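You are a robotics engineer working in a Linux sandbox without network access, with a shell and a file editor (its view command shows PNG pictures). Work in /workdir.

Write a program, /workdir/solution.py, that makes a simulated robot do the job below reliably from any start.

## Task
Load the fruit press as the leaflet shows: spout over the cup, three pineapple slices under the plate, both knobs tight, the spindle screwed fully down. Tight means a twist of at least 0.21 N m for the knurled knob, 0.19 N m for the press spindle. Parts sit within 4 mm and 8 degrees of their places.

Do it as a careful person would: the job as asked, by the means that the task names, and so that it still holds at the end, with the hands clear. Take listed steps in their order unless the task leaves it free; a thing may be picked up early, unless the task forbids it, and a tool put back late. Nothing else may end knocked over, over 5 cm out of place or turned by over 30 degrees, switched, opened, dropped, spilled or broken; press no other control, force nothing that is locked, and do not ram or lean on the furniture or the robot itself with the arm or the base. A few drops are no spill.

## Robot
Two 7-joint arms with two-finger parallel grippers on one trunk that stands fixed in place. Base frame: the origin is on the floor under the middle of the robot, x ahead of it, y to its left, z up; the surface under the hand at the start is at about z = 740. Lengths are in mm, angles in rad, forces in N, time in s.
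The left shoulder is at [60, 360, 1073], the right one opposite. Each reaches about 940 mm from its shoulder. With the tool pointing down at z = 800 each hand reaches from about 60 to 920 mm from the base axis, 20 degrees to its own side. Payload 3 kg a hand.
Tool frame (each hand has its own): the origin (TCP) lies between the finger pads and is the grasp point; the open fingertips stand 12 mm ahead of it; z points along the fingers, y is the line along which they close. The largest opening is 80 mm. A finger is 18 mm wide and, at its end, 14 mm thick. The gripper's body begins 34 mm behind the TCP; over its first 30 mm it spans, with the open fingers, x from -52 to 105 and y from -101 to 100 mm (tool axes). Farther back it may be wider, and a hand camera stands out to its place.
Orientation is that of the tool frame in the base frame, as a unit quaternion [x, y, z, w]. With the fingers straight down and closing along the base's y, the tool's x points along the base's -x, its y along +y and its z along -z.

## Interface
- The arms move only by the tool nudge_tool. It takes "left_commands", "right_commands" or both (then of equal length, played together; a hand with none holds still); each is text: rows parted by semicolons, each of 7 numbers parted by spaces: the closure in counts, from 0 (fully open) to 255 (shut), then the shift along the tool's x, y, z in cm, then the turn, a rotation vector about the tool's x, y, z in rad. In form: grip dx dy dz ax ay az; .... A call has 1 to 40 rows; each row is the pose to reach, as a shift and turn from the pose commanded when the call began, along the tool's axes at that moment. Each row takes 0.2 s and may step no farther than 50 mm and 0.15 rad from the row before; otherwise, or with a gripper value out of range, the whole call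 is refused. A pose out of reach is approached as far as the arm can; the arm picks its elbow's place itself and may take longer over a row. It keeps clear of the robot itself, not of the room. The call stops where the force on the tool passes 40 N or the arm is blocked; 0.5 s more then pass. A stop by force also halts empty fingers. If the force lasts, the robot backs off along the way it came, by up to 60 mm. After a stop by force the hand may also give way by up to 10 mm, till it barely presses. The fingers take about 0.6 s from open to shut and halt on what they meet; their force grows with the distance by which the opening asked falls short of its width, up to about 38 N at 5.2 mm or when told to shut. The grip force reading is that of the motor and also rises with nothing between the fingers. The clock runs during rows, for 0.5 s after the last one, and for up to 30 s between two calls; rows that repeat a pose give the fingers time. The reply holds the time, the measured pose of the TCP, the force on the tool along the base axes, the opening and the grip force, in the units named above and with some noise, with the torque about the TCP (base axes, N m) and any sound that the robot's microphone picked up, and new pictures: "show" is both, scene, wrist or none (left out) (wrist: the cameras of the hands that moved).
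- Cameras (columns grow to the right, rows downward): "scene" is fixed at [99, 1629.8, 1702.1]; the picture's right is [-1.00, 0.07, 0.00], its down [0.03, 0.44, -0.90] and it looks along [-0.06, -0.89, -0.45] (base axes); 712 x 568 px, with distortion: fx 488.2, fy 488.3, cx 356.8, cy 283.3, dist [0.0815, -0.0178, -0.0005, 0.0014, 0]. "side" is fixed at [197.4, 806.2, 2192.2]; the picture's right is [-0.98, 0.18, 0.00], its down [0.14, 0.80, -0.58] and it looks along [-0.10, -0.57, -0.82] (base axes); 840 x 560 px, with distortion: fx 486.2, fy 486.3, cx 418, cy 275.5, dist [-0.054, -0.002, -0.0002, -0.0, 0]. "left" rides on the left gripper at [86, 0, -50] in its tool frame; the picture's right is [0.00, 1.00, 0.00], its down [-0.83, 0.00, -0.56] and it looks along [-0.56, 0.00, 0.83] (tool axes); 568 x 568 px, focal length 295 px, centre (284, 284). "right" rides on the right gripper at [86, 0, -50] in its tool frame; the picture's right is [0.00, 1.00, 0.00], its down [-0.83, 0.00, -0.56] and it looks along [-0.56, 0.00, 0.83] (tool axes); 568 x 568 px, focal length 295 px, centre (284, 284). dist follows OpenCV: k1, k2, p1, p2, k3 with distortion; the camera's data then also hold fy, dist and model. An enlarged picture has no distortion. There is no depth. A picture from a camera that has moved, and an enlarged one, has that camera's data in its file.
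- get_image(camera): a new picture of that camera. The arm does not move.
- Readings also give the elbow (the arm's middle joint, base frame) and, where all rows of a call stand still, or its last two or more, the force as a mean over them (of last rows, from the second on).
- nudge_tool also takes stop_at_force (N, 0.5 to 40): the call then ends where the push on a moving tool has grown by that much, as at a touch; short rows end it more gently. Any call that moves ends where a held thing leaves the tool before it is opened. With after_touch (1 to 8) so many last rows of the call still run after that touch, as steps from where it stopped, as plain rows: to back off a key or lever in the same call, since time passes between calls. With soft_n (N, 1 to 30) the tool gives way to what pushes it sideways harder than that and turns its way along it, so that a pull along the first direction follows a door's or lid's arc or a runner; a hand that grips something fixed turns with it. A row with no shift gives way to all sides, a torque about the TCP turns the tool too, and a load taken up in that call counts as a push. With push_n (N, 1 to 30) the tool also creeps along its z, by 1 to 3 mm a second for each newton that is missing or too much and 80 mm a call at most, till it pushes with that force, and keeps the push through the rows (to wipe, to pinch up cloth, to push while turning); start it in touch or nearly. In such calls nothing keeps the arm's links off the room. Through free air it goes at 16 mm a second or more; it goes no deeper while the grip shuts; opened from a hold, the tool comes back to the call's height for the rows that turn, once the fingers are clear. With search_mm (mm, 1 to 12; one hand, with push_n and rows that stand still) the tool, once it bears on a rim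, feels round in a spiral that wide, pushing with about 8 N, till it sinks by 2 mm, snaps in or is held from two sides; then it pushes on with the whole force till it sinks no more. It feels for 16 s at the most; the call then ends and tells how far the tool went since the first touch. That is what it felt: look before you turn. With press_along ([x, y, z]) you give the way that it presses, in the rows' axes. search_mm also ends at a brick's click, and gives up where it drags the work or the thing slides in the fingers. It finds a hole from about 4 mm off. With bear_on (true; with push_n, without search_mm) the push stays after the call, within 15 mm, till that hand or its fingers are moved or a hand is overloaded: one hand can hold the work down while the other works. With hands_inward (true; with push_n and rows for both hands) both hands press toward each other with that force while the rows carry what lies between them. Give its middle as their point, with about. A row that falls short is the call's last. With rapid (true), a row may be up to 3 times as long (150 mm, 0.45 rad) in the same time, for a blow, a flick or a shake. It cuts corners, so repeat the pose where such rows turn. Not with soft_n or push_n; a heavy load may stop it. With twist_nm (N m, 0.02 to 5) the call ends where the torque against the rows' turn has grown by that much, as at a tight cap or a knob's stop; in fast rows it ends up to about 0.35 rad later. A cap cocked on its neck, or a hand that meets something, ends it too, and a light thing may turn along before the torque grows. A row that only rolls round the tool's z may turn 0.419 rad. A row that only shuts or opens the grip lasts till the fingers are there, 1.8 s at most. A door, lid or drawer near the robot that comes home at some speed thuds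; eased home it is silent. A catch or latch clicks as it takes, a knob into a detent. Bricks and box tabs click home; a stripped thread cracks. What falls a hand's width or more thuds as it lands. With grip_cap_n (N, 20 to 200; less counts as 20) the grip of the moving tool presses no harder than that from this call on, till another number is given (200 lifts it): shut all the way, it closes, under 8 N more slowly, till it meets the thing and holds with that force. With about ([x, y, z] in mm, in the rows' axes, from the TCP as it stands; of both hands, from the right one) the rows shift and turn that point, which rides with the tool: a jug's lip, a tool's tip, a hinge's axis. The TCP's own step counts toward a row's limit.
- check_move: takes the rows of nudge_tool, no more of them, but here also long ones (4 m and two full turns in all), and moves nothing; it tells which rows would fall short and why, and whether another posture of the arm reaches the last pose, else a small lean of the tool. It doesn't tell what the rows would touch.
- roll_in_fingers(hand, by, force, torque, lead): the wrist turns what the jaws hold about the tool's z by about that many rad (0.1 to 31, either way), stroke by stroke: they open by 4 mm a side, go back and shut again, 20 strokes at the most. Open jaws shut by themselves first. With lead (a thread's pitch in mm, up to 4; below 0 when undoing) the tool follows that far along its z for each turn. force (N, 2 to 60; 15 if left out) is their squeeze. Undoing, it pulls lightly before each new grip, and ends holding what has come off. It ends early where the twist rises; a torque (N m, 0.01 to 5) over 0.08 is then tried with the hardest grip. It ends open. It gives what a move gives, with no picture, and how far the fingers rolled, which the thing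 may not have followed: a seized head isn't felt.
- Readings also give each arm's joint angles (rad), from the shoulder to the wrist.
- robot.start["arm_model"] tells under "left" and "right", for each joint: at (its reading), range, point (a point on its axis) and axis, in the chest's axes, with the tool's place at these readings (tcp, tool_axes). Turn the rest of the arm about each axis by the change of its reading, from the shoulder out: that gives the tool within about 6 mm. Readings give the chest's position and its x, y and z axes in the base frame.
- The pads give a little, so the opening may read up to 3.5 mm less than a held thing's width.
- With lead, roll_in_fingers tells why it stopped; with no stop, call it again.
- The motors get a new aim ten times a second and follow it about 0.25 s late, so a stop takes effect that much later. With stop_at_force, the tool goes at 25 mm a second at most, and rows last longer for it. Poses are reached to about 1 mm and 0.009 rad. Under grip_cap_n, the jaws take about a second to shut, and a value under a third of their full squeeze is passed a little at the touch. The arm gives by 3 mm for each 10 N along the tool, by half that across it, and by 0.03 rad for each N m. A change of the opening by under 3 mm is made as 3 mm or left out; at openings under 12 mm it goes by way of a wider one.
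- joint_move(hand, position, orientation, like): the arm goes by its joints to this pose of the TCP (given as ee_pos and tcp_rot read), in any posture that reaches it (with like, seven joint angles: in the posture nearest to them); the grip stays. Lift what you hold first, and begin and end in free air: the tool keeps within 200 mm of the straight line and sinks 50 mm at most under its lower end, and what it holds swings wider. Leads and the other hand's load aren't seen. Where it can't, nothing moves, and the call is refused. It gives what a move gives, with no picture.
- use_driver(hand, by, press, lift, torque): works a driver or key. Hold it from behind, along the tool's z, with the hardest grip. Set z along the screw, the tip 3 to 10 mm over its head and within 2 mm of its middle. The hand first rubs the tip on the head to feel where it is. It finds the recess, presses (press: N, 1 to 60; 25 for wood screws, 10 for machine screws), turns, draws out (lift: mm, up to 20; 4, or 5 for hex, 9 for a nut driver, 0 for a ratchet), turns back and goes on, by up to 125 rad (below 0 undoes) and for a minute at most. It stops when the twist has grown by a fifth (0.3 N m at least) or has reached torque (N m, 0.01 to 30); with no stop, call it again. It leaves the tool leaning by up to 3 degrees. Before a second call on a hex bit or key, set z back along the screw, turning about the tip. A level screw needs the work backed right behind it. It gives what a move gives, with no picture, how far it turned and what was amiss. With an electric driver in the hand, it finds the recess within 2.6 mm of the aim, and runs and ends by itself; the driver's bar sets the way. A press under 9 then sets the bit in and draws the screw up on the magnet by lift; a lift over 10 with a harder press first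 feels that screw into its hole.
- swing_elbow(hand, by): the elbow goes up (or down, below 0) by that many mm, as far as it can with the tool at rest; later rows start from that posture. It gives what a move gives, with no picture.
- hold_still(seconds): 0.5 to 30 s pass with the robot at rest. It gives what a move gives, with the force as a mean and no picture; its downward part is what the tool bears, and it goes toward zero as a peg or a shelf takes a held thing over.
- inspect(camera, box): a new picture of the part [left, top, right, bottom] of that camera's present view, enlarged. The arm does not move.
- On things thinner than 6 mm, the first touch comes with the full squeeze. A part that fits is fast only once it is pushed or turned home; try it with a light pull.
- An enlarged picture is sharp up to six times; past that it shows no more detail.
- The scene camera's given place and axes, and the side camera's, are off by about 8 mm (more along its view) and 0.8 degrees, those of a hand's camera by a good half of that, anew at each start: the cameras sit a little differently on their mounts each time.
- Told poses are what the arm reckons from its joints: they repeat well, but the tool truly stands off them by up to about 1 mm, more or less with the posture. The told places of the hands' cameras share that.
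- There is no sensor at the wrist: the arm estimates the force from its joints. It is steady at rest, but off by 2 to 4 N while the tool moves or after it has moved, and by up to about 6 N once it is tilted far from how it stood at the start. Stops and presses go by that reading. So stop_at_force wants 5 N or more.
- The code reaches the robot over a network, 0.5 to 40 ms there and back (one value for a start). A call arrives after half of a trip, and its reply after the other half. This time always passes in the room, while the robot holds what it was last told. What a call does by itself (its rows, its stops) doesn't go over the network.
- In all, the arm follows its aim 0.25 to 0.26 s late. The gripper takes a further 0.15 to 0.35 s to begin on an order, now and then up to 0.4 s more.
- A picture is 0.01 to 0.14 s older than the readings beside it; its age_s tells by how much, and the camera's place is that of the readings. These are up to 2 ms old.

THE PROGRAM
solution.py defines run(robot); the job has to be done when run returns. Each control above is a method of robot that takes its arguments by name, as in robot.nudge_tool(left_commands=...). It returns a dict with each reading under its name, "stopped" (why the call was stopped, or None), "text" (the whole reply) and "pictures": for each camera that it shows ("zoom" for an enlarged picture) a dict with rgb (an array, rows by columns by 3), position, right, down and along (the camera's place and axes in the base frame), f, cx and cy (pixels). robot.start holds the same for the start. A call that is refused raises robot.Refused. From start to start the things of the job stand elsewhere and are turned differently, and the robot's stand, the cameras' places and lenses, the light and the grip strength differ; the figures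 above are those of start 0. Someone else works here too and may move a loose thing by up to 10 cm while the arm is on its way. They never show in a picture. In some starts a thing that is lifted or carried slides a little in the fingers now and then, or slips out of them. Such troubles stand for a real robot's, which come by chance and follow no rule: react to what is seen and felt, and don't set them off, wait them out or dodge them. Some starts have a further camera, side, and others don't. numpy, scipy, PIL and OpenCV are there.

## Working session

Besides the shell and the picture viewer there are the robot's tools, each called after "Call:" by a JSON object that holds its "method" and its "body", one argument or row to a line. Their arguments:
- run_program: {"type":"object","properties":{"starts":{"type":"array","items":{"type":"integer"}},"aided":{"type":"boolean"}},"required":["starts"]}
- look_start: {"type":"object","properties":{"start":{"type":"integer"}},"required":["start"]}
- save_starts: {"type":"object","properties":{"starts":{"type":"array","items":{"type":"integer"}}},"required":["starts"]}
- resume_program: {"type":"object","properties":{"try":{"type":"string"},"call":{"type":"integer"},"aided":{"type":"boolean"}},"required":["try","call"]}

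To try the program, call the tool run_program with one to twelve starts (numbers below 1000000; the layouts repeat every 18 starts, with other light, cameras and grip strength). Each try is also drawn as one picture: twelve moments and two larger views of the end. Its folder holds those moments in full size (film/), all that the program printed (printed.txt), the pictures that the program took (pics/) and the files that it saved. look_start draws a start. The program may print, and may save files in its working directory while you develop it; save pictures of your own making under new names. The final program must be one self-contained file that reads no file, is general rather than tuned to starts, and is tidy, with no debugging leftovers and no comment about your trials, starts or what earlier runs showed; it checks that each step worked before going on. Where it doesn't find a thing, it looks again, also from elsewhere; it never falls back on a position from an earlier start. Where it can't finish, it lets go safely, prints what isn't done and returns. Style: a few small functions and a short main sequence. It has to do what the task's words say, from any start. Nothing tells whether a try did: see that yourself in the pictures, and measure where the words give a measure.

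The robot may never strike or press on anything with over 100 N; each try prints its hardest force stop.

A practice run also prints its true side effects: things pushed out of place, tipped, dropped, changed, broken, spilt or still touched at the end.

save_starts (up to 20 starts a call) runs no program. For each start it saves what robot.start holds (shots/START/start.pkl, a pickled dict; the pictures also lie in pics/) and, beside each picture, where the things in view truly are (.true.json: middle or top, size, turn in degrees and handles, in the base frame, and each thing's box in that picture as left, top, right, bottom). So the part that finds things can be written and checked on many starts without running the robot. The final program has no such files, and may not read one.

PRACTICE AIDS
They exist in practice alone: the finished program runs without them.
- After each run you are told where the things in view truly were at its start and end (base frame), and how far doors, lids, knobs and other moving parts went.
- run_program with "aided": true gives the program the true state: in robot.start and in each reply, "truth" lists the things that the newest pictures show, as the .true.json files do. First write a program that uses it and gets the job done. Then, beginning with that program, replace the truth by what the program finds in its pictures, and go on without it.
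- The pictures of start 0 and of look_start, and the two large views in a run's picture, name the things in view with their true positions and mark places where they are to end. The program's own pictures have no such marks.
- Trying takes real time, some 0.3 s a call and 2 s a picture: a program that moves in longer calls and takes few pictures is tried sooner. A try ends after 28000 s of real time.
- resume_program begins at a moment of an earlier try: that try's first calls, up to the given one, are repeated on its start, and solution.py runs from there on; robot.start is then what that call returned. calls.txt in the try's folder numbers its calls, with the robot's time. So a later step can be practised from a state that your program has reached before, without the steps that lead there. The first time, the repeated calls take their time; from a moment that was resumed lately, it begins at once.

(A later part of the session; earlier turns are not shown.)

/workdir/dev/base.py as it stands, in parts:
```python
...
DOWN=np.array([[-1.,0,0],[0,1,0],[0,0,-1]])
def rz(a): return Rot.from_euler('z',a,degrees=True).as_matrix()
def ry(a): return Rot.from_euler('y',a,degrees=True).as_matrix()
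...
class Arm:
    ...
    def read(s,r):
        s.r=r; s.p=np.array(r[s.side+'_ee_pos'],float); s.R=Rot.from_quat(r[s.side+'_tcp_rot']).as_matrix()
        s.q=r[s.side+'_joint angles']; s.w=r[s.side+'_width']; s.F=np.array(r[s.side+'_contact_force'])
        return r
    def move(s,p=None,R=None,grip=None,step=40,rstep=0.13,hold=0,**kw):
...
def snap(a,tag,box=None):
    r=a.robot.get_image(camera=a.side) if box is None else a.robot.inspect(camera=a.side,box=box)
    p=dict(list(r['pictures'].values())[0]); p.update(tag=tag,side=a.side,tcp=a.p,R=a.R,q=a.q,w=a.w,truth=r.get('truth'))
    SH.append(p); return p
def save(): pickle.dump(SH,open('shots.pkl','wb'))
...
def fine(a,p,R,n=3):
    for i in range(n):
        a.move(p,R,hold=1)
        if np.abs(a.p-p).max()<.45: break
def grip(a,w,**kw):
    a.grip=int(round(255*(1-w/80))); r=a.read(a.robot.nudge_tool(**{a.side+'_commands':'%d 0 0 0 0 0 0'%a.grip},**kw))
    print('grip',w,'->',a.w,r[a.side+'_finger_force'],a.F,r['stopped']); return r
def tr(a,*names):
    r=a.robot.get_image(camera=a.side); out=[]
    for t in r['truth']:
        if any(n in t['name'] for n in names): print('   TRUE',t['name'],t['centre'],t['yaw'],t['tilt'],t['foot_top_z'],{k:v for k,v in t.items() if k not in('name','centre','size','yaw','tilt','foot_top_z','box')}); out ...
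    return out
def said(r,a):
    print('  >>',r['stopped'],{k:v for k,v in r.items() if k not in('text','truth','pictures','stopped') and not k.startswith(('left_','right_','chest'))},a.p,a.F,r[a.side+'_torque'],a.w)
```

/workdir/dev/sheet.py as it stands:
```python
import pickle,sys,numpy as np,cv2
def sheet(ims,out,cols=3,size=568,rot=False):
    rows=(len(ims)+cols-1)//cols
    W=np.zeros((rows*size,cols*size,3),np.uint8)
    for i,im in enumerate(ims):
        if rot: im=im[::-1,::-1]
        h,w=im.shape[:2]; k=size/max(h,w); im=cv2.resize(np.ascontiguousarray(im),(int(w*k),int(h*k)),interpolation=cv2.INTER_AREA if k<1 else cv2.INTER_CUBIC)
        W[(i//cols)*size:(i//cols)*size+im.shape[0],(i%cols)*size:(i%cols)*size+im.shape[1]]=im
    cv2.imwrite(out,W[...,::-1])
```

Call:
{"method": "resume_program", "body": {
  "try": "006_start0",
  "call": 160,
  "aided": true
}}

```text
start 0: the program ran to its end; ended at 405 s after 43 calls; force stops 0; side effects: none; picture: runs/007_start0/film.png
truly, at the start (base frame, mm): fruit press frame middle [673.0, -36.0, 829.0], turned 1.0 degrees; juice cup middle [725.0, 305.0, 764.0], turned -90.0 degrees; spouted juice pan middle [747.0, 157.0, 755.0], turned -90.0 degrees; perforated sleeve middle [785.0, 265.0, 779.0], turned -90.0 degrees; pineapple slice middle [638.0, 301.0, 752.0], turned -90.0 degrees; pineapple slice middle [502.0, 183.0, 748.0], turned -27.0 degrees; pineapple slice middle [629.0, 161.0, 752.0], turned -163.0 degrees; press plate middle [555.0, -463.0, 757.0], turned 93.0 degrees; press crossbar middle [703.0, -350.0, 770.0], turned -97.0 degrees; knurled knob middle [815.0, -441.0, 754.0], turned -20.0 degrees; knurled knob middle [597.0, -399.0, 759.0], turned 88.0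 degrees; press spindle middle [631.0, -241.0, 765.0], turned 100.0 degrees; press parts board middle [703.0, -350.0, 765.0], turned -97.0 degrees; red press tray middle [710.0, 215.0, 745.0], turned -90.0 degrees; fruit press leaflet middle [967.0, -32.0, 873.0], turned -93.0 degrees
truly, at the end (base frame, mm): fruit press frame middle [673.0, -36.0, 829.0], turned 1.0 degrees; juice cup middle [674.0, -97.0, 772.0], turned -144.0 degrees; spouted juice pan middle [672.0, -20.0, 807.0], turned 1.0 degrees; perforated sleeve middle [671.0, -7.0, 835.0], turned -110.0 degrees; pineapple slice middle [671.0, -10.0, 846.0], turned -115.0 degrees; pineapple slice middle [672.0, -6.0, 812.0], turned -47.0 degrees; pineapple slice middle [669.0, -10.0, 829.0], turned 180.0 degrees; press plate middle [671.0, -6.0, 866.0], turned 113.0 degrees; press crossbar middle [672.0, -6.0, 902.0], turned -179.0 degrees; knurled knob middle [815.0, -441.0, 754.0], turned -20.0 degrees; knurled knob middle [604.0, -8.0, 915.0], turned 73.0 degrees; press spindle middle [629.0, -242.0, 765.0], turned 120.0 degrees; red press tray middle [711.0, 212.0, 745.0], turned -90.0 degrees; fruit press leaflet middle [967.0, -32.0, 873.0], turned -93.0 degrees; press parts board middle [703.0, -350.0, 765.0], turned -97.0 degrees
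om two sides; the commanded pose is now the measured one {'time': 226.3, "right joints allow a turn about the tool's z of": [1.571, -4.712], 'the right tool went since the first touch': [0.0, 0.0, 0.0], 'stopped in row 1 (right hand)': 'it sank and bears again, or is held from two sides; the commanded pose is now the measured one'} [604.6  -8.  929.7] [-3.6 -0.3  0.2] [-0.01, -0.34, -0.03] 29.5
   TRUE knurled knob [815.0, -441.0, 754.0] -20.0 52 [734.0, 773.0] {}
   TRUE knurled knob [604.0, -8.0, 922.0] 89.0 0 [913.0, 931.0] {}
  >> None {'time': 290.6, 'fingers rolled': 16.93, 'strokes': 6} [604.3  -7.4 927.7] [-3.1 -0.2 -1. ] [-0.07, -0.58, -0.05] 45.8
time: 290.6
left_ee_pos: [449.2, 348.7, 1048.9]
left_tcp_rot: [-0.001, 1.0, -0.002, 0.001]
left_contact_force: [0.0, 1.3, 0.9]
left_mean force: [-0.09, 1.22, 1.04]
left_torque: [-0.11, 0.06, -0.02]
le
   TRUE knurled knob [815.0, -441.0, 754.0] -20.0 52 [734.0, 773.0] {}
   TRUE knurled knob [604.0, -8.0, 919.0] -162.0 0 [910.0, 928.0] {}
  >> None {'time': 354.6, 'fingers rolled': 15.708, 'strokes': 6} [604.5  -7.8 923.7] [-2.1 -0.7 -2.1] [-0.04, -0.4, -0.11] 45.8
time: 354.6
left_ee_pos: [449.2, 348.7, 1048.9]
left_tcp_rot: [-0.001, 1.0, -0.002, 0.001]
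left_contact_force: [-0.5, 0.4, 0.4]
left_mean force: [-0.49, 0.46, 0.37]
left_torque: [-0.06, -0.03, 0.0]
le
   TRUE knurled knob [815.0, -441.0, 754.0] -20.0 52 [734.0, 773.0] {}
   TRUE knurled knob [604.0, -8.0, 916.0] 18.0 0 [907.0, 925.0] {}
  >> the twist at the wrist rose to the torque asked for {'time': 392.6, 'fingers rolled': 5.568, 'strokes': 4} [604.3  -7.8 922.6] [-3.5 -0.2 -1.6] [-0.13, -0.41, 0.1] 46.1
time: 392.6
left_ee_pos: [449.2, 348.7, 1048.9]
left_tcp_rot: [-0.001, 1.0, -0.002, 0.001]
left_contact_force: [-0.5, 0.4, 0.6]
left_mean force: [-0.54, 0.36, 0.52]
left_torque: [-0.1, 0.0, -0.1]
left
   TRUE knurled knob [815.0, -441.0, 754.0] -20.0 52 [734.0, 773.0] {}
   TRUE knurled knob [604.0, -8.0, 915.0] 76.0 0 [906.0, 924.0] {}
  >> the twist at the wrist rose to the torque asked for {'time': 405.2, 'fingers rolled': 0.0, 'strokes': 2} [604.5  -7.8 922.5] [-1.8 -0.1 -1.2] [-0.15, -0.18, -0.01] 43.9
time: 405.2
left_ee_pos: [449.2, 348.7, 1048.9]
left_tcp_rot: [-0.001, 1.0, -0.002, 0.001]
left_contact_force: [-0.3, 0.5, 0.6]
left_mean force: [-0.34, 0.46, 0.63]
left_torque: [-0.14, 0.02, -0.09]
l
   TRUE knurled knob [815.0, -441.0, 754.0] -20.0 52 [734.0, 773.0] {}
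   TRUE knurled knob [604.0, -8.0, 915.0] 73.0 0 [906.0, 924.0] {}
```

```bash
cd /workdir; sed 's/ q \[.*//' runs/007_start0/printed.txt | cut -c1-250 | head -42; python3 -c "
import sys;sys.path.insert(0,'dev')
from sheet import *
S=pickle.load(open('runs/007_start0/shots.pkl','rb'))
ims=[s['rgb'][::-1,::-1] for s in S]
sheet(ims,'pics/a.png',cols=3,size=568)"; tail -22 runs/007_start0/calls.txt | tr '\n' ';'
```

```text
right to [ 672.5   -6.2 1000. ] at [672.4  -6.1 998.9] F [-3.3 -2.2 -5.7] w 27.8 stop None
right to [672.5  -6.2 938. ] at [672.9  -6.  938.3] F [-2.3 -1.  -5.4] w 27.8 stop None
right to [672.5  -6.2 903. ] at [672.6  -6.7 906.7] F [-2.6  0.2 -2.6] w 27.8 stop stopped in row 8 (right hand): the force on the tool changed by as much as was asked; the commanded pose now lies on the row's line, as far along as the tool got
  dz 0.7000000000000455
  >> stopped in row 8 (right hand): the force on the tool changed by as much as was asked; the commanded pose now lies on the row's line, as far along as the tool got {'time': 196.0, "right joints allow a turn about the tool's z of": [1.92, -4.538], 
grip 40 -> 39.8 0.1 [-1.8  0.8 -0.5] None
right to [ 672.5   -6.2 1000. ] at [ 672.2   -6.6 1000.2] F [-5.2 -0.3 -1.2] w 39.8 stop None
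   TRUE press crossbar [672.0, -6.0, 902.0] -179.0 0 [892.0, 912.0] {}
right to [ 720.  -60. 1030.] at [ 719.8  -59.6 1029.3] F [-2.6 -0.4 -2.7] w 39.8 stop None
grip 80 -> 79.9 0.1 [-2.6  0.  -2.5] None
right to [ 597. -399. 1000.] at [ 596.3 -398.2 1000.6] F [-1.9  0.4 -2.1] w 79.9 stop None
grip 44 -> 43.9 0.2 [-2.4 -0.1 -1.8] None
   TRUE knurled knob [815.0, -441.0, 754.0] -20.0 52 [734.0, 773.0] {}
   TRUE knurled knob [597.0, -399.0, 759.0] 88.0 0 [750.0, 768.0] {}
right to [ 597.2 -398.9  800. ] at [ 597.3 -399.1  799.5] F [-1.3 -0.4 -2.7] w 43.9 stop None
right to [ 597.2 -398.9  800. ] at [ 597.3 -399.3  800.7] F [-0.6 -0.6 -1.7] w 43.9 stop None
right to [ 597.2 -398.9  800. ] at [ 597.3 -398.1  799.5] F [-1.3  0.2 -2.6] w 43.9 stop None
right to [ 597.2 -398.9  766. ] at [ 597.5 -399.1  766.3] F [-0.5 -1.7 -1.7] w 43.9 stop None
grip 0 -> 29.5 38.7 [-1.1 -2.1 -1.9] None
right to [ 597. -399. 1000.] at [ 597.6 -399.1 1000.1] F [-3.3  0.  -2. ] w 29.5 stop None
   TRUE knurled knob [815.0, -441.0, 754.0] -20.0 52 [734.0, 773.0] {}
   TRUE knurled knob [597.0, -399.0, 993.0] 88.0 0 [984.0, 1002.0] {}
right to [ 604.5   -7.5 1000. ] at [603.6  -7.5 998.3] F [-3.8 -0.3 -2.6] w 29.5 stop None
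right to [604.5  -7.5 942. ] at [604.4  -8.  941.9] F [-3.   0.2 -2. ] w 29.5 stop None
right to [604.5  -7.5 942. ] at [604.5  -6.9 942.1] F [-3.2 -0.3 -1.8] w 29.5 stop None
right to [604.5  -7.5 942. ] at [604.2  -7.9 941.8] F [-3.8 -0.1 -2.6] w 29.5 stop None
right to [604.5  -7.5 924. ] at [604.7  -8.  929.8] F [-3.1 -0.2 -0.1] w 29.5 stop stopped in row 6 (right hand): the force on the tool changed by as much as was asked; the commanded pose now lies on the row's line, as far along as the tool got
  >> stopped in row 6 (right hand): the force on the tool changed by as much as was asked; the commanded pose now lies on the row's line, as far along as the tool got {'time': 221.0, "right joints allow a turn about the tool's z of": [1.571, -4.712],
   TRUE knurled knob [815.0, -441.0, 754.0] -20.0 52 [734.0, 773.0] {}
   TRUE knurled knob [604.0, -8.0, 922.0] 89.0 0 [913.0, 931.0] {}
  >> stopped in row 1 (right hand): it sank and bears again, or is held from two sides; the commanded pose is now the measured one {'time': 226.3, "right joints allow a turn about the tool's z of": [1.571, -4.712], 'the right tool went since the firs
   TRUE knurled knob [815.0, -441.0, 754.0] -20.0 52 [734.0, 773.0] {}
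   TRUE knurled knob [604.0, -8.0, 922.0] 89.0 0 [913.0, 931.0] {}
  >> None {'time': 290.6, 'fingers rolled': 16.93, 'strokes': 6} [604.3  -7.4 927.7] [-3.1 -0.2 -1. ] [-0.07, -0.58, -0.05] 45.8
time: 290.6
left_ee_pos: [449.2, 348.7, 1048.9]
left_tcp_rot: [-0.001, 1.0, -0.002, 0.001]
left_contact_force: [0.0, 1.3, 0.9]
left_mean force: [-0.09, 1.22, 1.04]
left_torque: [-0.11, 0.06, -0.02]
le
   TRUE knurled knob [815.0, -441.0, 754.0] -20.0 52 [734.0, 773.0] {}
182 211.9 s nudge_tool;183 213.8 s nudge_tool;184 213.8 s inspect;185 213.8 s get_image;186 216.3 s nudge_tool;187 217.4 s nudge_tool;188 218.3 s nudge_tool;189 219.3 s nudge_tool;190 219.3 s inspect;191 221.0 s nudge_tool;192 221.0 s get_image;193 226.3 s nudge_tool;194 226.3 s get_image;195 290.6 s roll_in_fingers;196 290.6 s get_image;197 354.6 s roll_in_fingers;198 354.6 s get_image;199 392.6 s roll_in_fingers;200 392.6 s get_image;201 405.2 s roll_in_fingers;202 405.2 s get_image;203 405.2 s inspect;
```

View /workdir/pics/a.png

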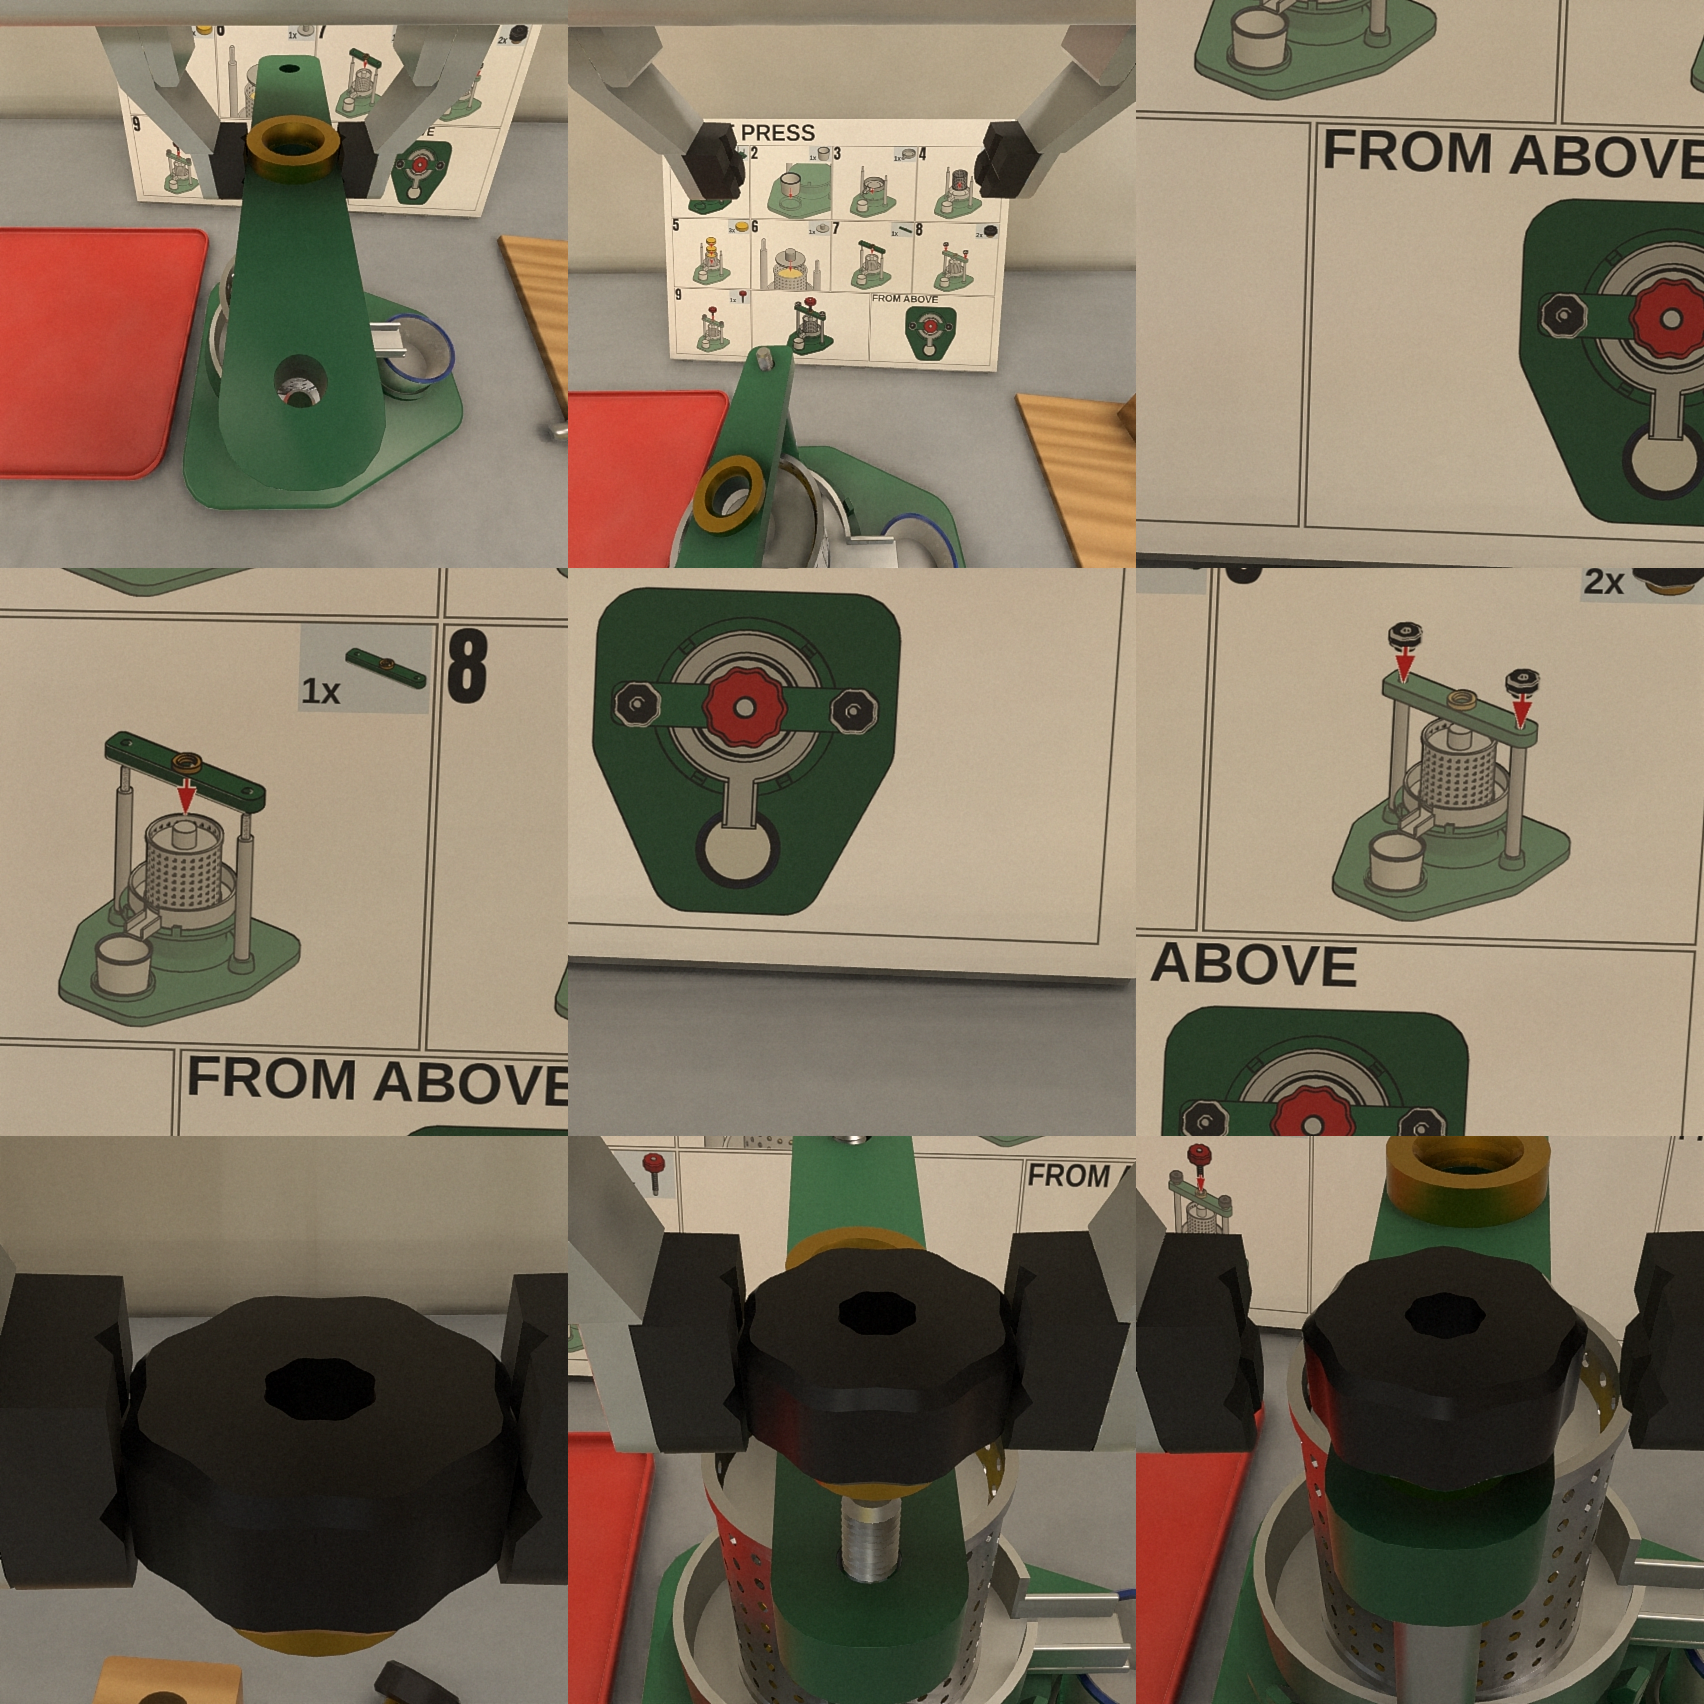

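```bash
cd /workdir
cat dev/base.py > solution.py; cat >> solution.py <<'E'
def run(robot):
    A=Arm(robot,'right'); A.grip=110
    O=np.array([672.5,-6.2,740])
    for t in (0.45,0.6):
        r=A.read(robot.roll_in_fingers(hand='right',by=1,lead=1.25,torque=t)); said(r,A); tr(A,'knob')
    A.move([604,-8,1000]); A.move([629,-242,1000],rz(-60)@DOWN); grip(A,70); t=tr(A,'spindle')[0]
    y,tl=np.radians([t['yaw'],t['tilt']]); ax=np.array([-np.cos(y)*np.sin(tl),-np.sin(y)*np.sin(tl),np.cos(tl)])
    h=np.array(t['centre'])+35.5*ax; R=rz(t['yaw']-180)@DOWN
    fine(A,h+50*Z,R); A.move(h+3*Z,R,stop_at_force=8); grip(A,0); g=A.p.copy(); A.move([*h[:2],1050],R); snap(A,'held'); t2=tr(A,'spindle')[0]
    tip=R.T@(h-80.5*ax-g); axt=R.T@ax; print(tip,axt)
    R=rz(50)@ry(-t['tilt'])@DOWN; print(R@axt)
    p=O+172*Z-R@tip
    A.move([600,-150,1080],R); A.move(p+40*Z,R); fine(A,p+8*Z,R); snap(A,'over'); tr(A,'spindle')
    r=A.move(p-30*Z,R,stop_at_force=6,step=4); said(r,A); print('dz',A.p[2]-p[2]); tr(A,'spindle'); snap(A,'in')
    grip(A,75); tr(A,'spindle'); A.move(A.p-60*R[:,2]+20*Z); snap(A,'left'); tr(A,'spindle')
    A.move([*O[:2]-30,1080],DOWN); t=tr(A,'spindle')[0]; top=t['foot_top_z'][1]
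    fine(A,np.array([*O[:2],top+30]),DOWN); snap(A,'top'); A.move([*O[:2],top-8],DOWN,stop_at_force=8)
    for i in range(5):
        r=A.read(robot.roll_in_fingers(hand='right',by=12,lead=4,torque=0.3)); said(r,A); tr(A,'spindle','plate')
        if r['stopped']: break
    for t in (0.3,0.45,0.6):
        r=A.read(robot.roll_in_fingers(hand='right',by=3,lead=4,torque=t)); said(r,A); tr(A,'spindle','plate')
    A.move([*O[:2],1080]); snap(A,'end')
    save()
E
```

```text
(no output)
```

Call:
{"method": "resume_program", "body": {
  "try": "007_start0",
  "call": 203,
  "aided": true
}}

```text
start 0: the program ran to its end; ended at 574 s after 48 calls; force stops 3, the hardest at 66 N; side effects: none; picture: runs/008_start0/film.png
truly, at the start (base frame, mm): fruit press frame middle [673.0, -36.0, 829.0], turned 1.0 degrees; juice cup middle [725.0, 305.0, 764.0], turned -90.0 degrees; spouted juice pan middle [747.0, 157.0, 755.0], turned -90.0 degrees; perforated sleeve middle [785.0, 265.0, 779.0], turned -90.0 degrees; pineapple slice middle [638.0, 301.0, 752.0], turned -90.0 degrees; pineapple slice middle [502.0, 183.0, 748.0], turned -27.0 degrees; pineapple slice middle [629.0, 161.0, 752.0], turned -163.0 degrees; press plate middle [555.0, -463.0, 757.0], turned 93.0 degrees; press crossbar middle [703.0, -350.0, 770.0], turned -97.0 degrees; knurled knob middle [815.0, -441.0, 754.0], turned -20.0 degrees; knurled knob middle [597.0, -399.0, 759.0], turned 88.0 degrees; press spindle middle [631.0, -241.0, 765.0], turned 100.0 degrees; press parts board middle [703.0, -350.0, 765.0], turned -97.0 degrees; red press tray middle [710.0, 215.0, 745.0], turned -90.0 degrees; fruit press leaflet middle [967.0, -32.0, 873.0], turned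 -93.0 degrees
truly, at the end (base frame, mm): fruit press frame middle [677.0, -31.0, 829.0], turned 18.0 degrees; juice cup middle [697.0, -91.0, 772.0], turned -129.0 degrees; spouted juice pan middle [672.0, -17.0, 807.0], turned 16.0 degrees; perforated sleeve middle [667.0, 5.0, 837.0], turned 57.0 degrees; pineapple slice middle [668.0, 6.0, 846.0], turned -104.0 degrees; pineapple slice middle [668.0, 1.0, 812.0], turned -30.0 degrees; pineapple slice middle [667.0, 3.0, 829.0], turned -165.0 degrees; press plate middle [668.0, 6.0, 866.0], turned 117.0 degrees; press crossbar middle [667.0, -4.0, 902.0], turned -162.0 degrees; knurled knob middle [815.0, -441.0, 754.0], turned -20.0 degrees; knurled knob middle [603.0, -24.0, 915.0], turned 89.0 degrees; press spindle middle [612.0, -143.0, 757.0], turned -30.0 degrees; fruit press leaflet middle [967.0, -32.0, 873.0], turned -93.0 degrees; red press tray middle [708.0, 225.0, 745.0], turned -91.0 degrees
 now the measured one q [1.054, 0.808, -0.672, 1.557, 0.574, 0.983, 0.204]
right to [672.5  -6.2 828. ] at [670.8  -1.3 878.5] F [-2.8  0.3 -1.6] w 75.4 stop stopped in row 3 (right hand): the force on the tool passed its limit at 53 N (the readings are from after the stop); the commanded pose is now the measured one q [1.025, 0.815, -0.634, 1.534, 0.599, 0.96, 0.183]
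right to [672.5  -6.2 828. ] at [673.4  -1.1 878.1] F [0.1 0.  5.3] w 75.1 stop stopped in row 2 (right hand): the force on the tool passed its limit at 66 N (the readings are from after the stop); the commanded pose is now the measured one q [1.038, 0.822, -0.646, 1.534, 0.574, 0.942, 0.22]
right to [672.5  -6.2 790. ] at [673.2  -1.  878.2] F [-0.3 -1.   0. ] w 75.4 stop stopped in row 1 (right hand): the force on the tool changed by as much as was asked; the commanded pose now lies on the row's line, as far along as the tool got q [1.037, 0.82, -0.641, 1.536, 0.572, 0.939, 0.22]
  >> the grip shut on nothing {'time': 534.6, 'stops so far': '3, the hardest at 66 N', 'fingers rolled': 3.194, 'strokes': 5} [671.9  -2.2 894.1] [-4.7  0.5  0.1] [-0.25, -0.42, -0.22] 28.3
   TRUE press plate [668.0, 6.0, 866.0] 117.0 0 [855.0, 878.0] {}
   TRUE press spindle [612.0, -143.0, 757.0] -30.0 72 [717.0, 798.0] {}
  >> the twist at the wrist rose to the torque asked for {'time': 546.4, 'stops so far': '3, the hardest at 66 N', 'fingers rolled': 0.035, 'strokes': 2} [672.6  -2.1 894.2] [-3.2  0.  -2. ] [-0.08, -0.4, -0.03] 44.2
   TRUE press plate [668.0, 6.0, 866.0] 117.0 0 [855.0, 878.0] {}
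   TRUE press spindle [612.0, -143.0, 757.0] -30.0 72 [717.0, 798.0] {}
  >> the twist at the wrist rose to the torque asked for {'time': 559.0, 'stops so far': '3, the hardest at 66 N', 'fingers rolled': 0.017, 'strokes': 2} [672.4  -2.1 894.1] [-4.1 -0.5 -1.1] [-0.11, -0.48, -0.01] 44.2
   TRUE press plate [668.0, 6.0, 866.0] 117.0 0 [855.0, 878.0] {}
   TRUE press spindle [612.0, -143.0, 757.0] -30.0 72 [717.0, 798.0] {}
  >> the twist at the wrist rose to the torque asked for {'time': 572.2, 'stops so far': '3, the hardest at 66 N', 'fingers rolled': 0.14, 'strokes': 2} [672.1  -2.4 894.2] [-2.7 -1.3 -2. ] [0.06, -0.29, 0.11] 44.2
   TRUE press plate [668.0, 6.0, 866.0] 117.0 0 [855.0, 878.0] {}
   TRUE press spindle [612.0, -143.0, 757.0] -30.0 72 [717.0, 798.0] {}
right to [ 672.5   -6.2 1080. ] at [ 672.2   -6.6 1079.8] F [-3.5 -1.5 -2.7] w 75.1 stop None q [0.147, 0.543, 0.51, 1.356, -0.265, 1.285, -2.602]
```

```bash
cd /workdir; d=$(ls -d runs/* | tail -1); sed 's/, "right joints allow[^]]*\]//' $d/printed.txt | cut -c1-250 | head -50; python3 -c "
import sys;sys.path.insert(0,'dev')
from sheet import *
S=pickle.load(open('$d/shots.pkl','rb'))
ims=[s['rgb'][::-1,::-1] for s in S]
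sheet(ims,'pics/a.png',cols=3,size=500)"
```

```text
  >> the twist at the wrist rose to the torque asked for {'time': 417.6, 'fingers rolled': 0.017, 'strokes': 2} [604.2  -8.1 922.5] [-2.2 -1.   0.8] [0.04, -0.26, -0.12] 43.2
   TRUE knurled knob [815.0, -441.0, 754.0] -20.0 52 [734.0, 773.0] {}
   TRUE knurled knob [604.0, -8.0, 915.0] 72.0 0 [906.0, 924.0] {}
  >> None {'time': 425.6, 'fingers rolled': 0.995, 'strokes': 1} [604.2  -7.8 922.5] [-3.4  0.  -1.4] [-0.13, -0.42, -0.11] 43.7
   TRUE knurled knob [815.0, -441.0, 754.0] -20.0 52 [734.0, 773.0] {}
   TRUE knurled knob [604.0, -8.0, 915.0] 72.0 0 [906.0, 924.0] {}
right to [ 604.   -8. 1000.] at [ 604.1   -7.9 1000.4] F [-1.8 -1.3 -0.3] w 46.6 stop None q [0.604, 0.367, -0.033, 1.756, 0.019, 1.023, 1.538]
right to [ 629. -242. 1000.] at [ 629.7 -241.8  999.9] F [-2.2 -0.2 -2.9] w 46.6 stop None q [0.365, 0.18, -0.168, 2.03, 0.045, 0.941, 1.215]
grip 70 -> 69.6 0.1 [-2.8 -0.7 -2.8] None
   TRUE press spindle [629.0, -242.0, 765.0] 120.0 69 [720.0, 810.0] {}
right to [ 645.6 -270.7  827.7] at [ 646.3 -270.7  827.4] F [-0.9 -0.8 -1.8] w 69.6 stop None q [0.295, 0.51, -0.141, 2.056, 0.131, 0.579, 1.114]
right to [ 645.6 -270.7  827.7] at [ 645.1 -270.6  828.5] F [-1.8 -0.1 -2.1] w 69.6 stop None q [0.298, 0.506, -0.145, 2.058, 0.122, 0.588, 1.112]
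right to [ 645.6 -270.7  827.7] at [ 646.3 -270.9  827.5] F [-2.4 -0.8 -2.1] w 69.6 stop None q [0.297, 0.51, -0.145, 2.053, 0.124, 0.588, 1.112]
right to [ 645.6 -270.7  780.7] at [ 645.5 -270.5  800.6] F [-0.7 -0.1 -1.4] w 69.6 stop stopped in row 2 (right hand): the force on the tool changed by as much as was asked; the commanded pose now lies on the row's line, as far along as the tool got
grip 0 -> 0.0 29.7 [-1.1 -0.1 -2. ] None
right to [ 645.6 -270.7 1050. ] at [ 646.  -271.7 1050. ] F [-1.4 -0.5 -3.3] w 0.0 stop None q [0.33, 0.154, -0.188, 1.93, 0.03, 1.059, 1.18]
   TRUE press spindle [612.0, -143.0, 757.0] -30.0 72 [717.0, 798.0] {}
[75.1928432  -0.47243186 51.82655773] [-9.33580426e-01 -4.01568637e-16 -3.58367950e-01]
[ 3.03092271e-16 -2.80663475e-16  1.00000000e+00]
right to [ 600. -150. 1080.] at [ 599.5 -150.4 1081. ] F [-3.8 -1.7 -0.8] w 0.0 stop None q [0.862, -0.113, -0.545, 2.365, 1.988, 0.546, -2.327]
right to [ 658.4  -22.3 1040.8] at [ 657.9  -22.1 1039.9] F [-4.3 -0.1 -1.7] w 0.0 stop None q [0.913, 0.278, -0.44, 2.021, 2.258, 0.525, -2.356]
right to [ 658.4  -22.3 1008.8] at [ 659.2  -22.4 1009.8] F [-2.6  1.4 -1.2] w 0.0 stop None q [0.902, 0.332, -0.44, 2.028, 2.323, 0.578, -2.417]
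right to [ 658.4  -22.3 1008.8] at [ 658.   -21.8 1008.7] F [-2.7  1.5 -1. ] w 0.0 stop None q [0.902, 0.332, -0.438, 2.03, 2.327, 0.579, -2.421]
right to [ 658.4  -22.3 1008.8] at [ 658.2  -23.1 1008.8] F [-2.5  0.8 -1.4] w 0.0 stop None q [0.902, 0.33, -0.44, 2.032, 2.325, 0.579, -2.421]
   TRUE press spindle [612.0, -143.0, 757.0] -30.0 72 [717.0, 798.0] {}
right to [658.4 -22.3 970.8] at [658.4 -21.9 970.3] F [-4.9 -0.6 -0.9] w 0.0 stop None q [0.89, 0.403, -0.435, 2.033, 2.398, 0.642, -2.484]
  >> None {'time': 449.1} [658.4 -21.9 970.3] [-4.9 -0.6 -0.9] [-0.13, 0.12, -0.19] 0.0
dz -30.471543849934392
   TRUE press spindle [612.0, -143.0, 757.0] -30.0 72 [717.0, 798.0] {}
grip 75 -> 75.1 0.0 [-4.5 -0.4 -1.1] None
   TRUE press spindle [612.0, -143.0, 757.0] -30.0 72 [717.0, 798.0] {}
right to [ 622.3  -64.8 1011.9] at [ 622.8  -64.  1012. ] F [-3.5  0.8 -3.2] w 75.1 stop None q [0.89, 0.185, -0.457, 2.208, 2.314, 0.604, -2.494]
   TRUE press spindle [612.0, -143.0, 757.0] -30.0 72 [717.0, 798.0] {}
right to [ 642.5  -36.2 1080. ] at [ 642.9  -37.3 1080.4] F [-1.2 -0.5 -1.5] w 75.1 stop None q [1.155, 0.49, -0.817, 1.532, 0.367, 1.285, 0.293]
   TRUE press spindle [612.0, -143.0, 757.0] -30.0 72 [717.0, 798.0] {}
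right to [672.5  -6.2 828. ] at [666.5 -12.6 882.1] F [-5.2 -1.1  2.3] w 75.1 stop stopped in row 7 (right hand): the force on the tool passed its limit at 66 N (the readings are from after the stop); the commanded pose is now the measured one q [1.0
right to [672.5  -6.2 828. ] at [670.8  -1.3 878.5] F [-2.8  0.3 -1.6] w 75.4 stop stopped in row 3 (right hand): the force on the tool passed its limit at 53 N (the readings are from after the stop); the commanded pose is now the measured one q [1.0
right to [672.5  -6.2 828. ] at [673.4  -1.1 878.1] F [0.1 0.  5.3] w 75.1 stop stopped in row 2 (right hand): the force on the tool passed its limit at 66 N (the readings are from after the stop); the commanded pose is now the measured one q [1.038,
right to [672.5  -6.2 790. ] at [673.2  -1.  878.2] F [-0.3 -1.   0. ] w 75.4 stop stopped in row 1 (right hand): the force on the tool changed by as much as was asked; the commanded pose now lies on the row's line, as far along as the tool got q [1.
  >> the grip shut on nothing {'time': 534.6, 'stops so far': '3, the hardest at 66 N', 'fingers rolled': 3.194, 'strokes': 5} [671.9  -2.2 894.1] [-4.7  0.5  0.1] [-0.25, -0.42, -0.22] 28.3
   TRUE press plate [668.0, 6.0, 866.0] 117.0 0 [855.0, 878.0] {}
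   TRUE press spindle [612.0, -143.0, 757.0] -30.0 72 [717.0, 798.0] {}
  >> the twist at the wrist rose to the torque asked for {'time': 546.4, 'stops so far': '3, the hardest at 66 N', 'fingers rolled': 0.035, 'strokes': 2} [672.6  -2.1 894.2] [-3.2  0.  -2. ] [-0.08, -0.4, -0.03] 44.2
   TRUE press plate [668.0, 6.0, 866.0] 117.0 0 [855.0, 878.0] {}
   TRUE press spindle [612.0, -143.0, 757.0] -30.0 72 [717.0, 798.0] {}
  >> the twist at the wrist rose to the torque asked for {'time': 559.0, 'stops so far': '3, the hardest at 66 N', 'fingers rolled': 0.017, 'strokes': 2} [672.4  -2.1 894.1] [-4.1 -0.5 -1.1] [-0.11, -0.48, -0.01] 44.2
   TRUE press plate [668.0, 6.0, 866.0] 117.0 0 [855.0, 878.0] {}
   TRUE press spindle [612.0, -143.0, 757.0] -30.0 72 [717.0, 798.0] {}
  >> the twist at the wrist rose to the torque asked for {'time': 572.2, 'stops so far': '3, the hardest at 66 N', 'fingers rolled': 0.14, 'strokes': 2} [672.1  -2.4 894.2] [-2.7 -1.3 -2. ] [0.06, -0.29, 0.11] 44.2
   TRUE press plate [668.0, 6.0, 866.0] 117.0 0 [855.0, 878.0] {}
```

View /workdir/pics/a.png

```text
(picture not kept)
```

```bash
cd /workdir
sed -n 1,22p runs/008_start0/calls.txt | tr '\n' ';'; echo; sed -n 200,222p runs/008_start0/calls.txt | tr '\n' ';'; ls runs/008_start0/film runs/008_start0/pics | tr '\n' ' '
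```

```text
1 1.8 s nudge_tool;2 2.5 s nudge_tool;3 3.2 s nudge_tool;4 3.9 s nudge_tool;5 4.6 s nudge_tool;6 5.3 s nudge_tool;7 6.0 s nudge_tool;8 6.7 s nudge_tool;9 7.4 s nudge_tool;10 8.1 s nudge_tool;11 8.8 s nudge_tool;12 9.5 s nudge_tool;13 10.4 s nudge_tool;14 11.1 s nudge_tool;15 11.8 s nudge_tool;16 12.5 s nudge_tool;17 13.2 s nudge_tool;18 13.9 s nudge_tool;19 14.6 s nudge_tool;20 16.6 s nudge_tool;21 17.7 s nudge_tool;22 19.4 s nudge_tool;
200 392.6 s get_image;201 405.2 s roll_in_fingers;202 405.2 s get_image;203 405.2 s inspect;204 417.6 s roll_in_fingers;205 417.6 s get_image;206 425.6 s roll_in_fingers;207 425.6 s get_image;208 426.6 s nudge_tool;209 428.3 s nudge_tool;210 429.4 s nudge_tool;211 429.4 s get_image;212 431.1 s nudge_tool;213 432.0 s nudge_tool;214 432.9 s nudge_tool;215 434.9 s nudge_tool;216 436.4 s nudge_tool;217 438.3 s nudge_tool;218 438.3 s get_image;219 438.3 s get_image;220 442.6 s nudge_tool;221 443.9 s nudge_tool;222 444.8 s nudge_tool;runs/008_start0/film: 00_189s.png 01_199s.png 02_210s.png 03_226s.png 04_291s.png 05_355s.png 06_393s.png 07_418s.png 08_443s.png 09_535s.png 10_572s.png 11_574s.png  runs/008_start0/pics: 239_zoom.json 239_zoom.png 242_right.json 242_right.png 244_right.json 244_right.png 248_right.json 248_right.png 255_right.json 255_right.png 256_right.json 256_right.png 263_right.json 263_right.png 264_right.json 264_right.png 266_right.json 266_right.png 267_right.json 267_right.png 269_right.json 269_right.png 271_right.json 271_right.png 272_right.json 272_right.png 274_right.json 274_right.png 278_right.json 278_right.png 282_right.json 282_right.png 284_right.json 284_right.png 286_right.json 286_right.png 289_right.json 289_right.png 291_right.json 291_right.png 
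```

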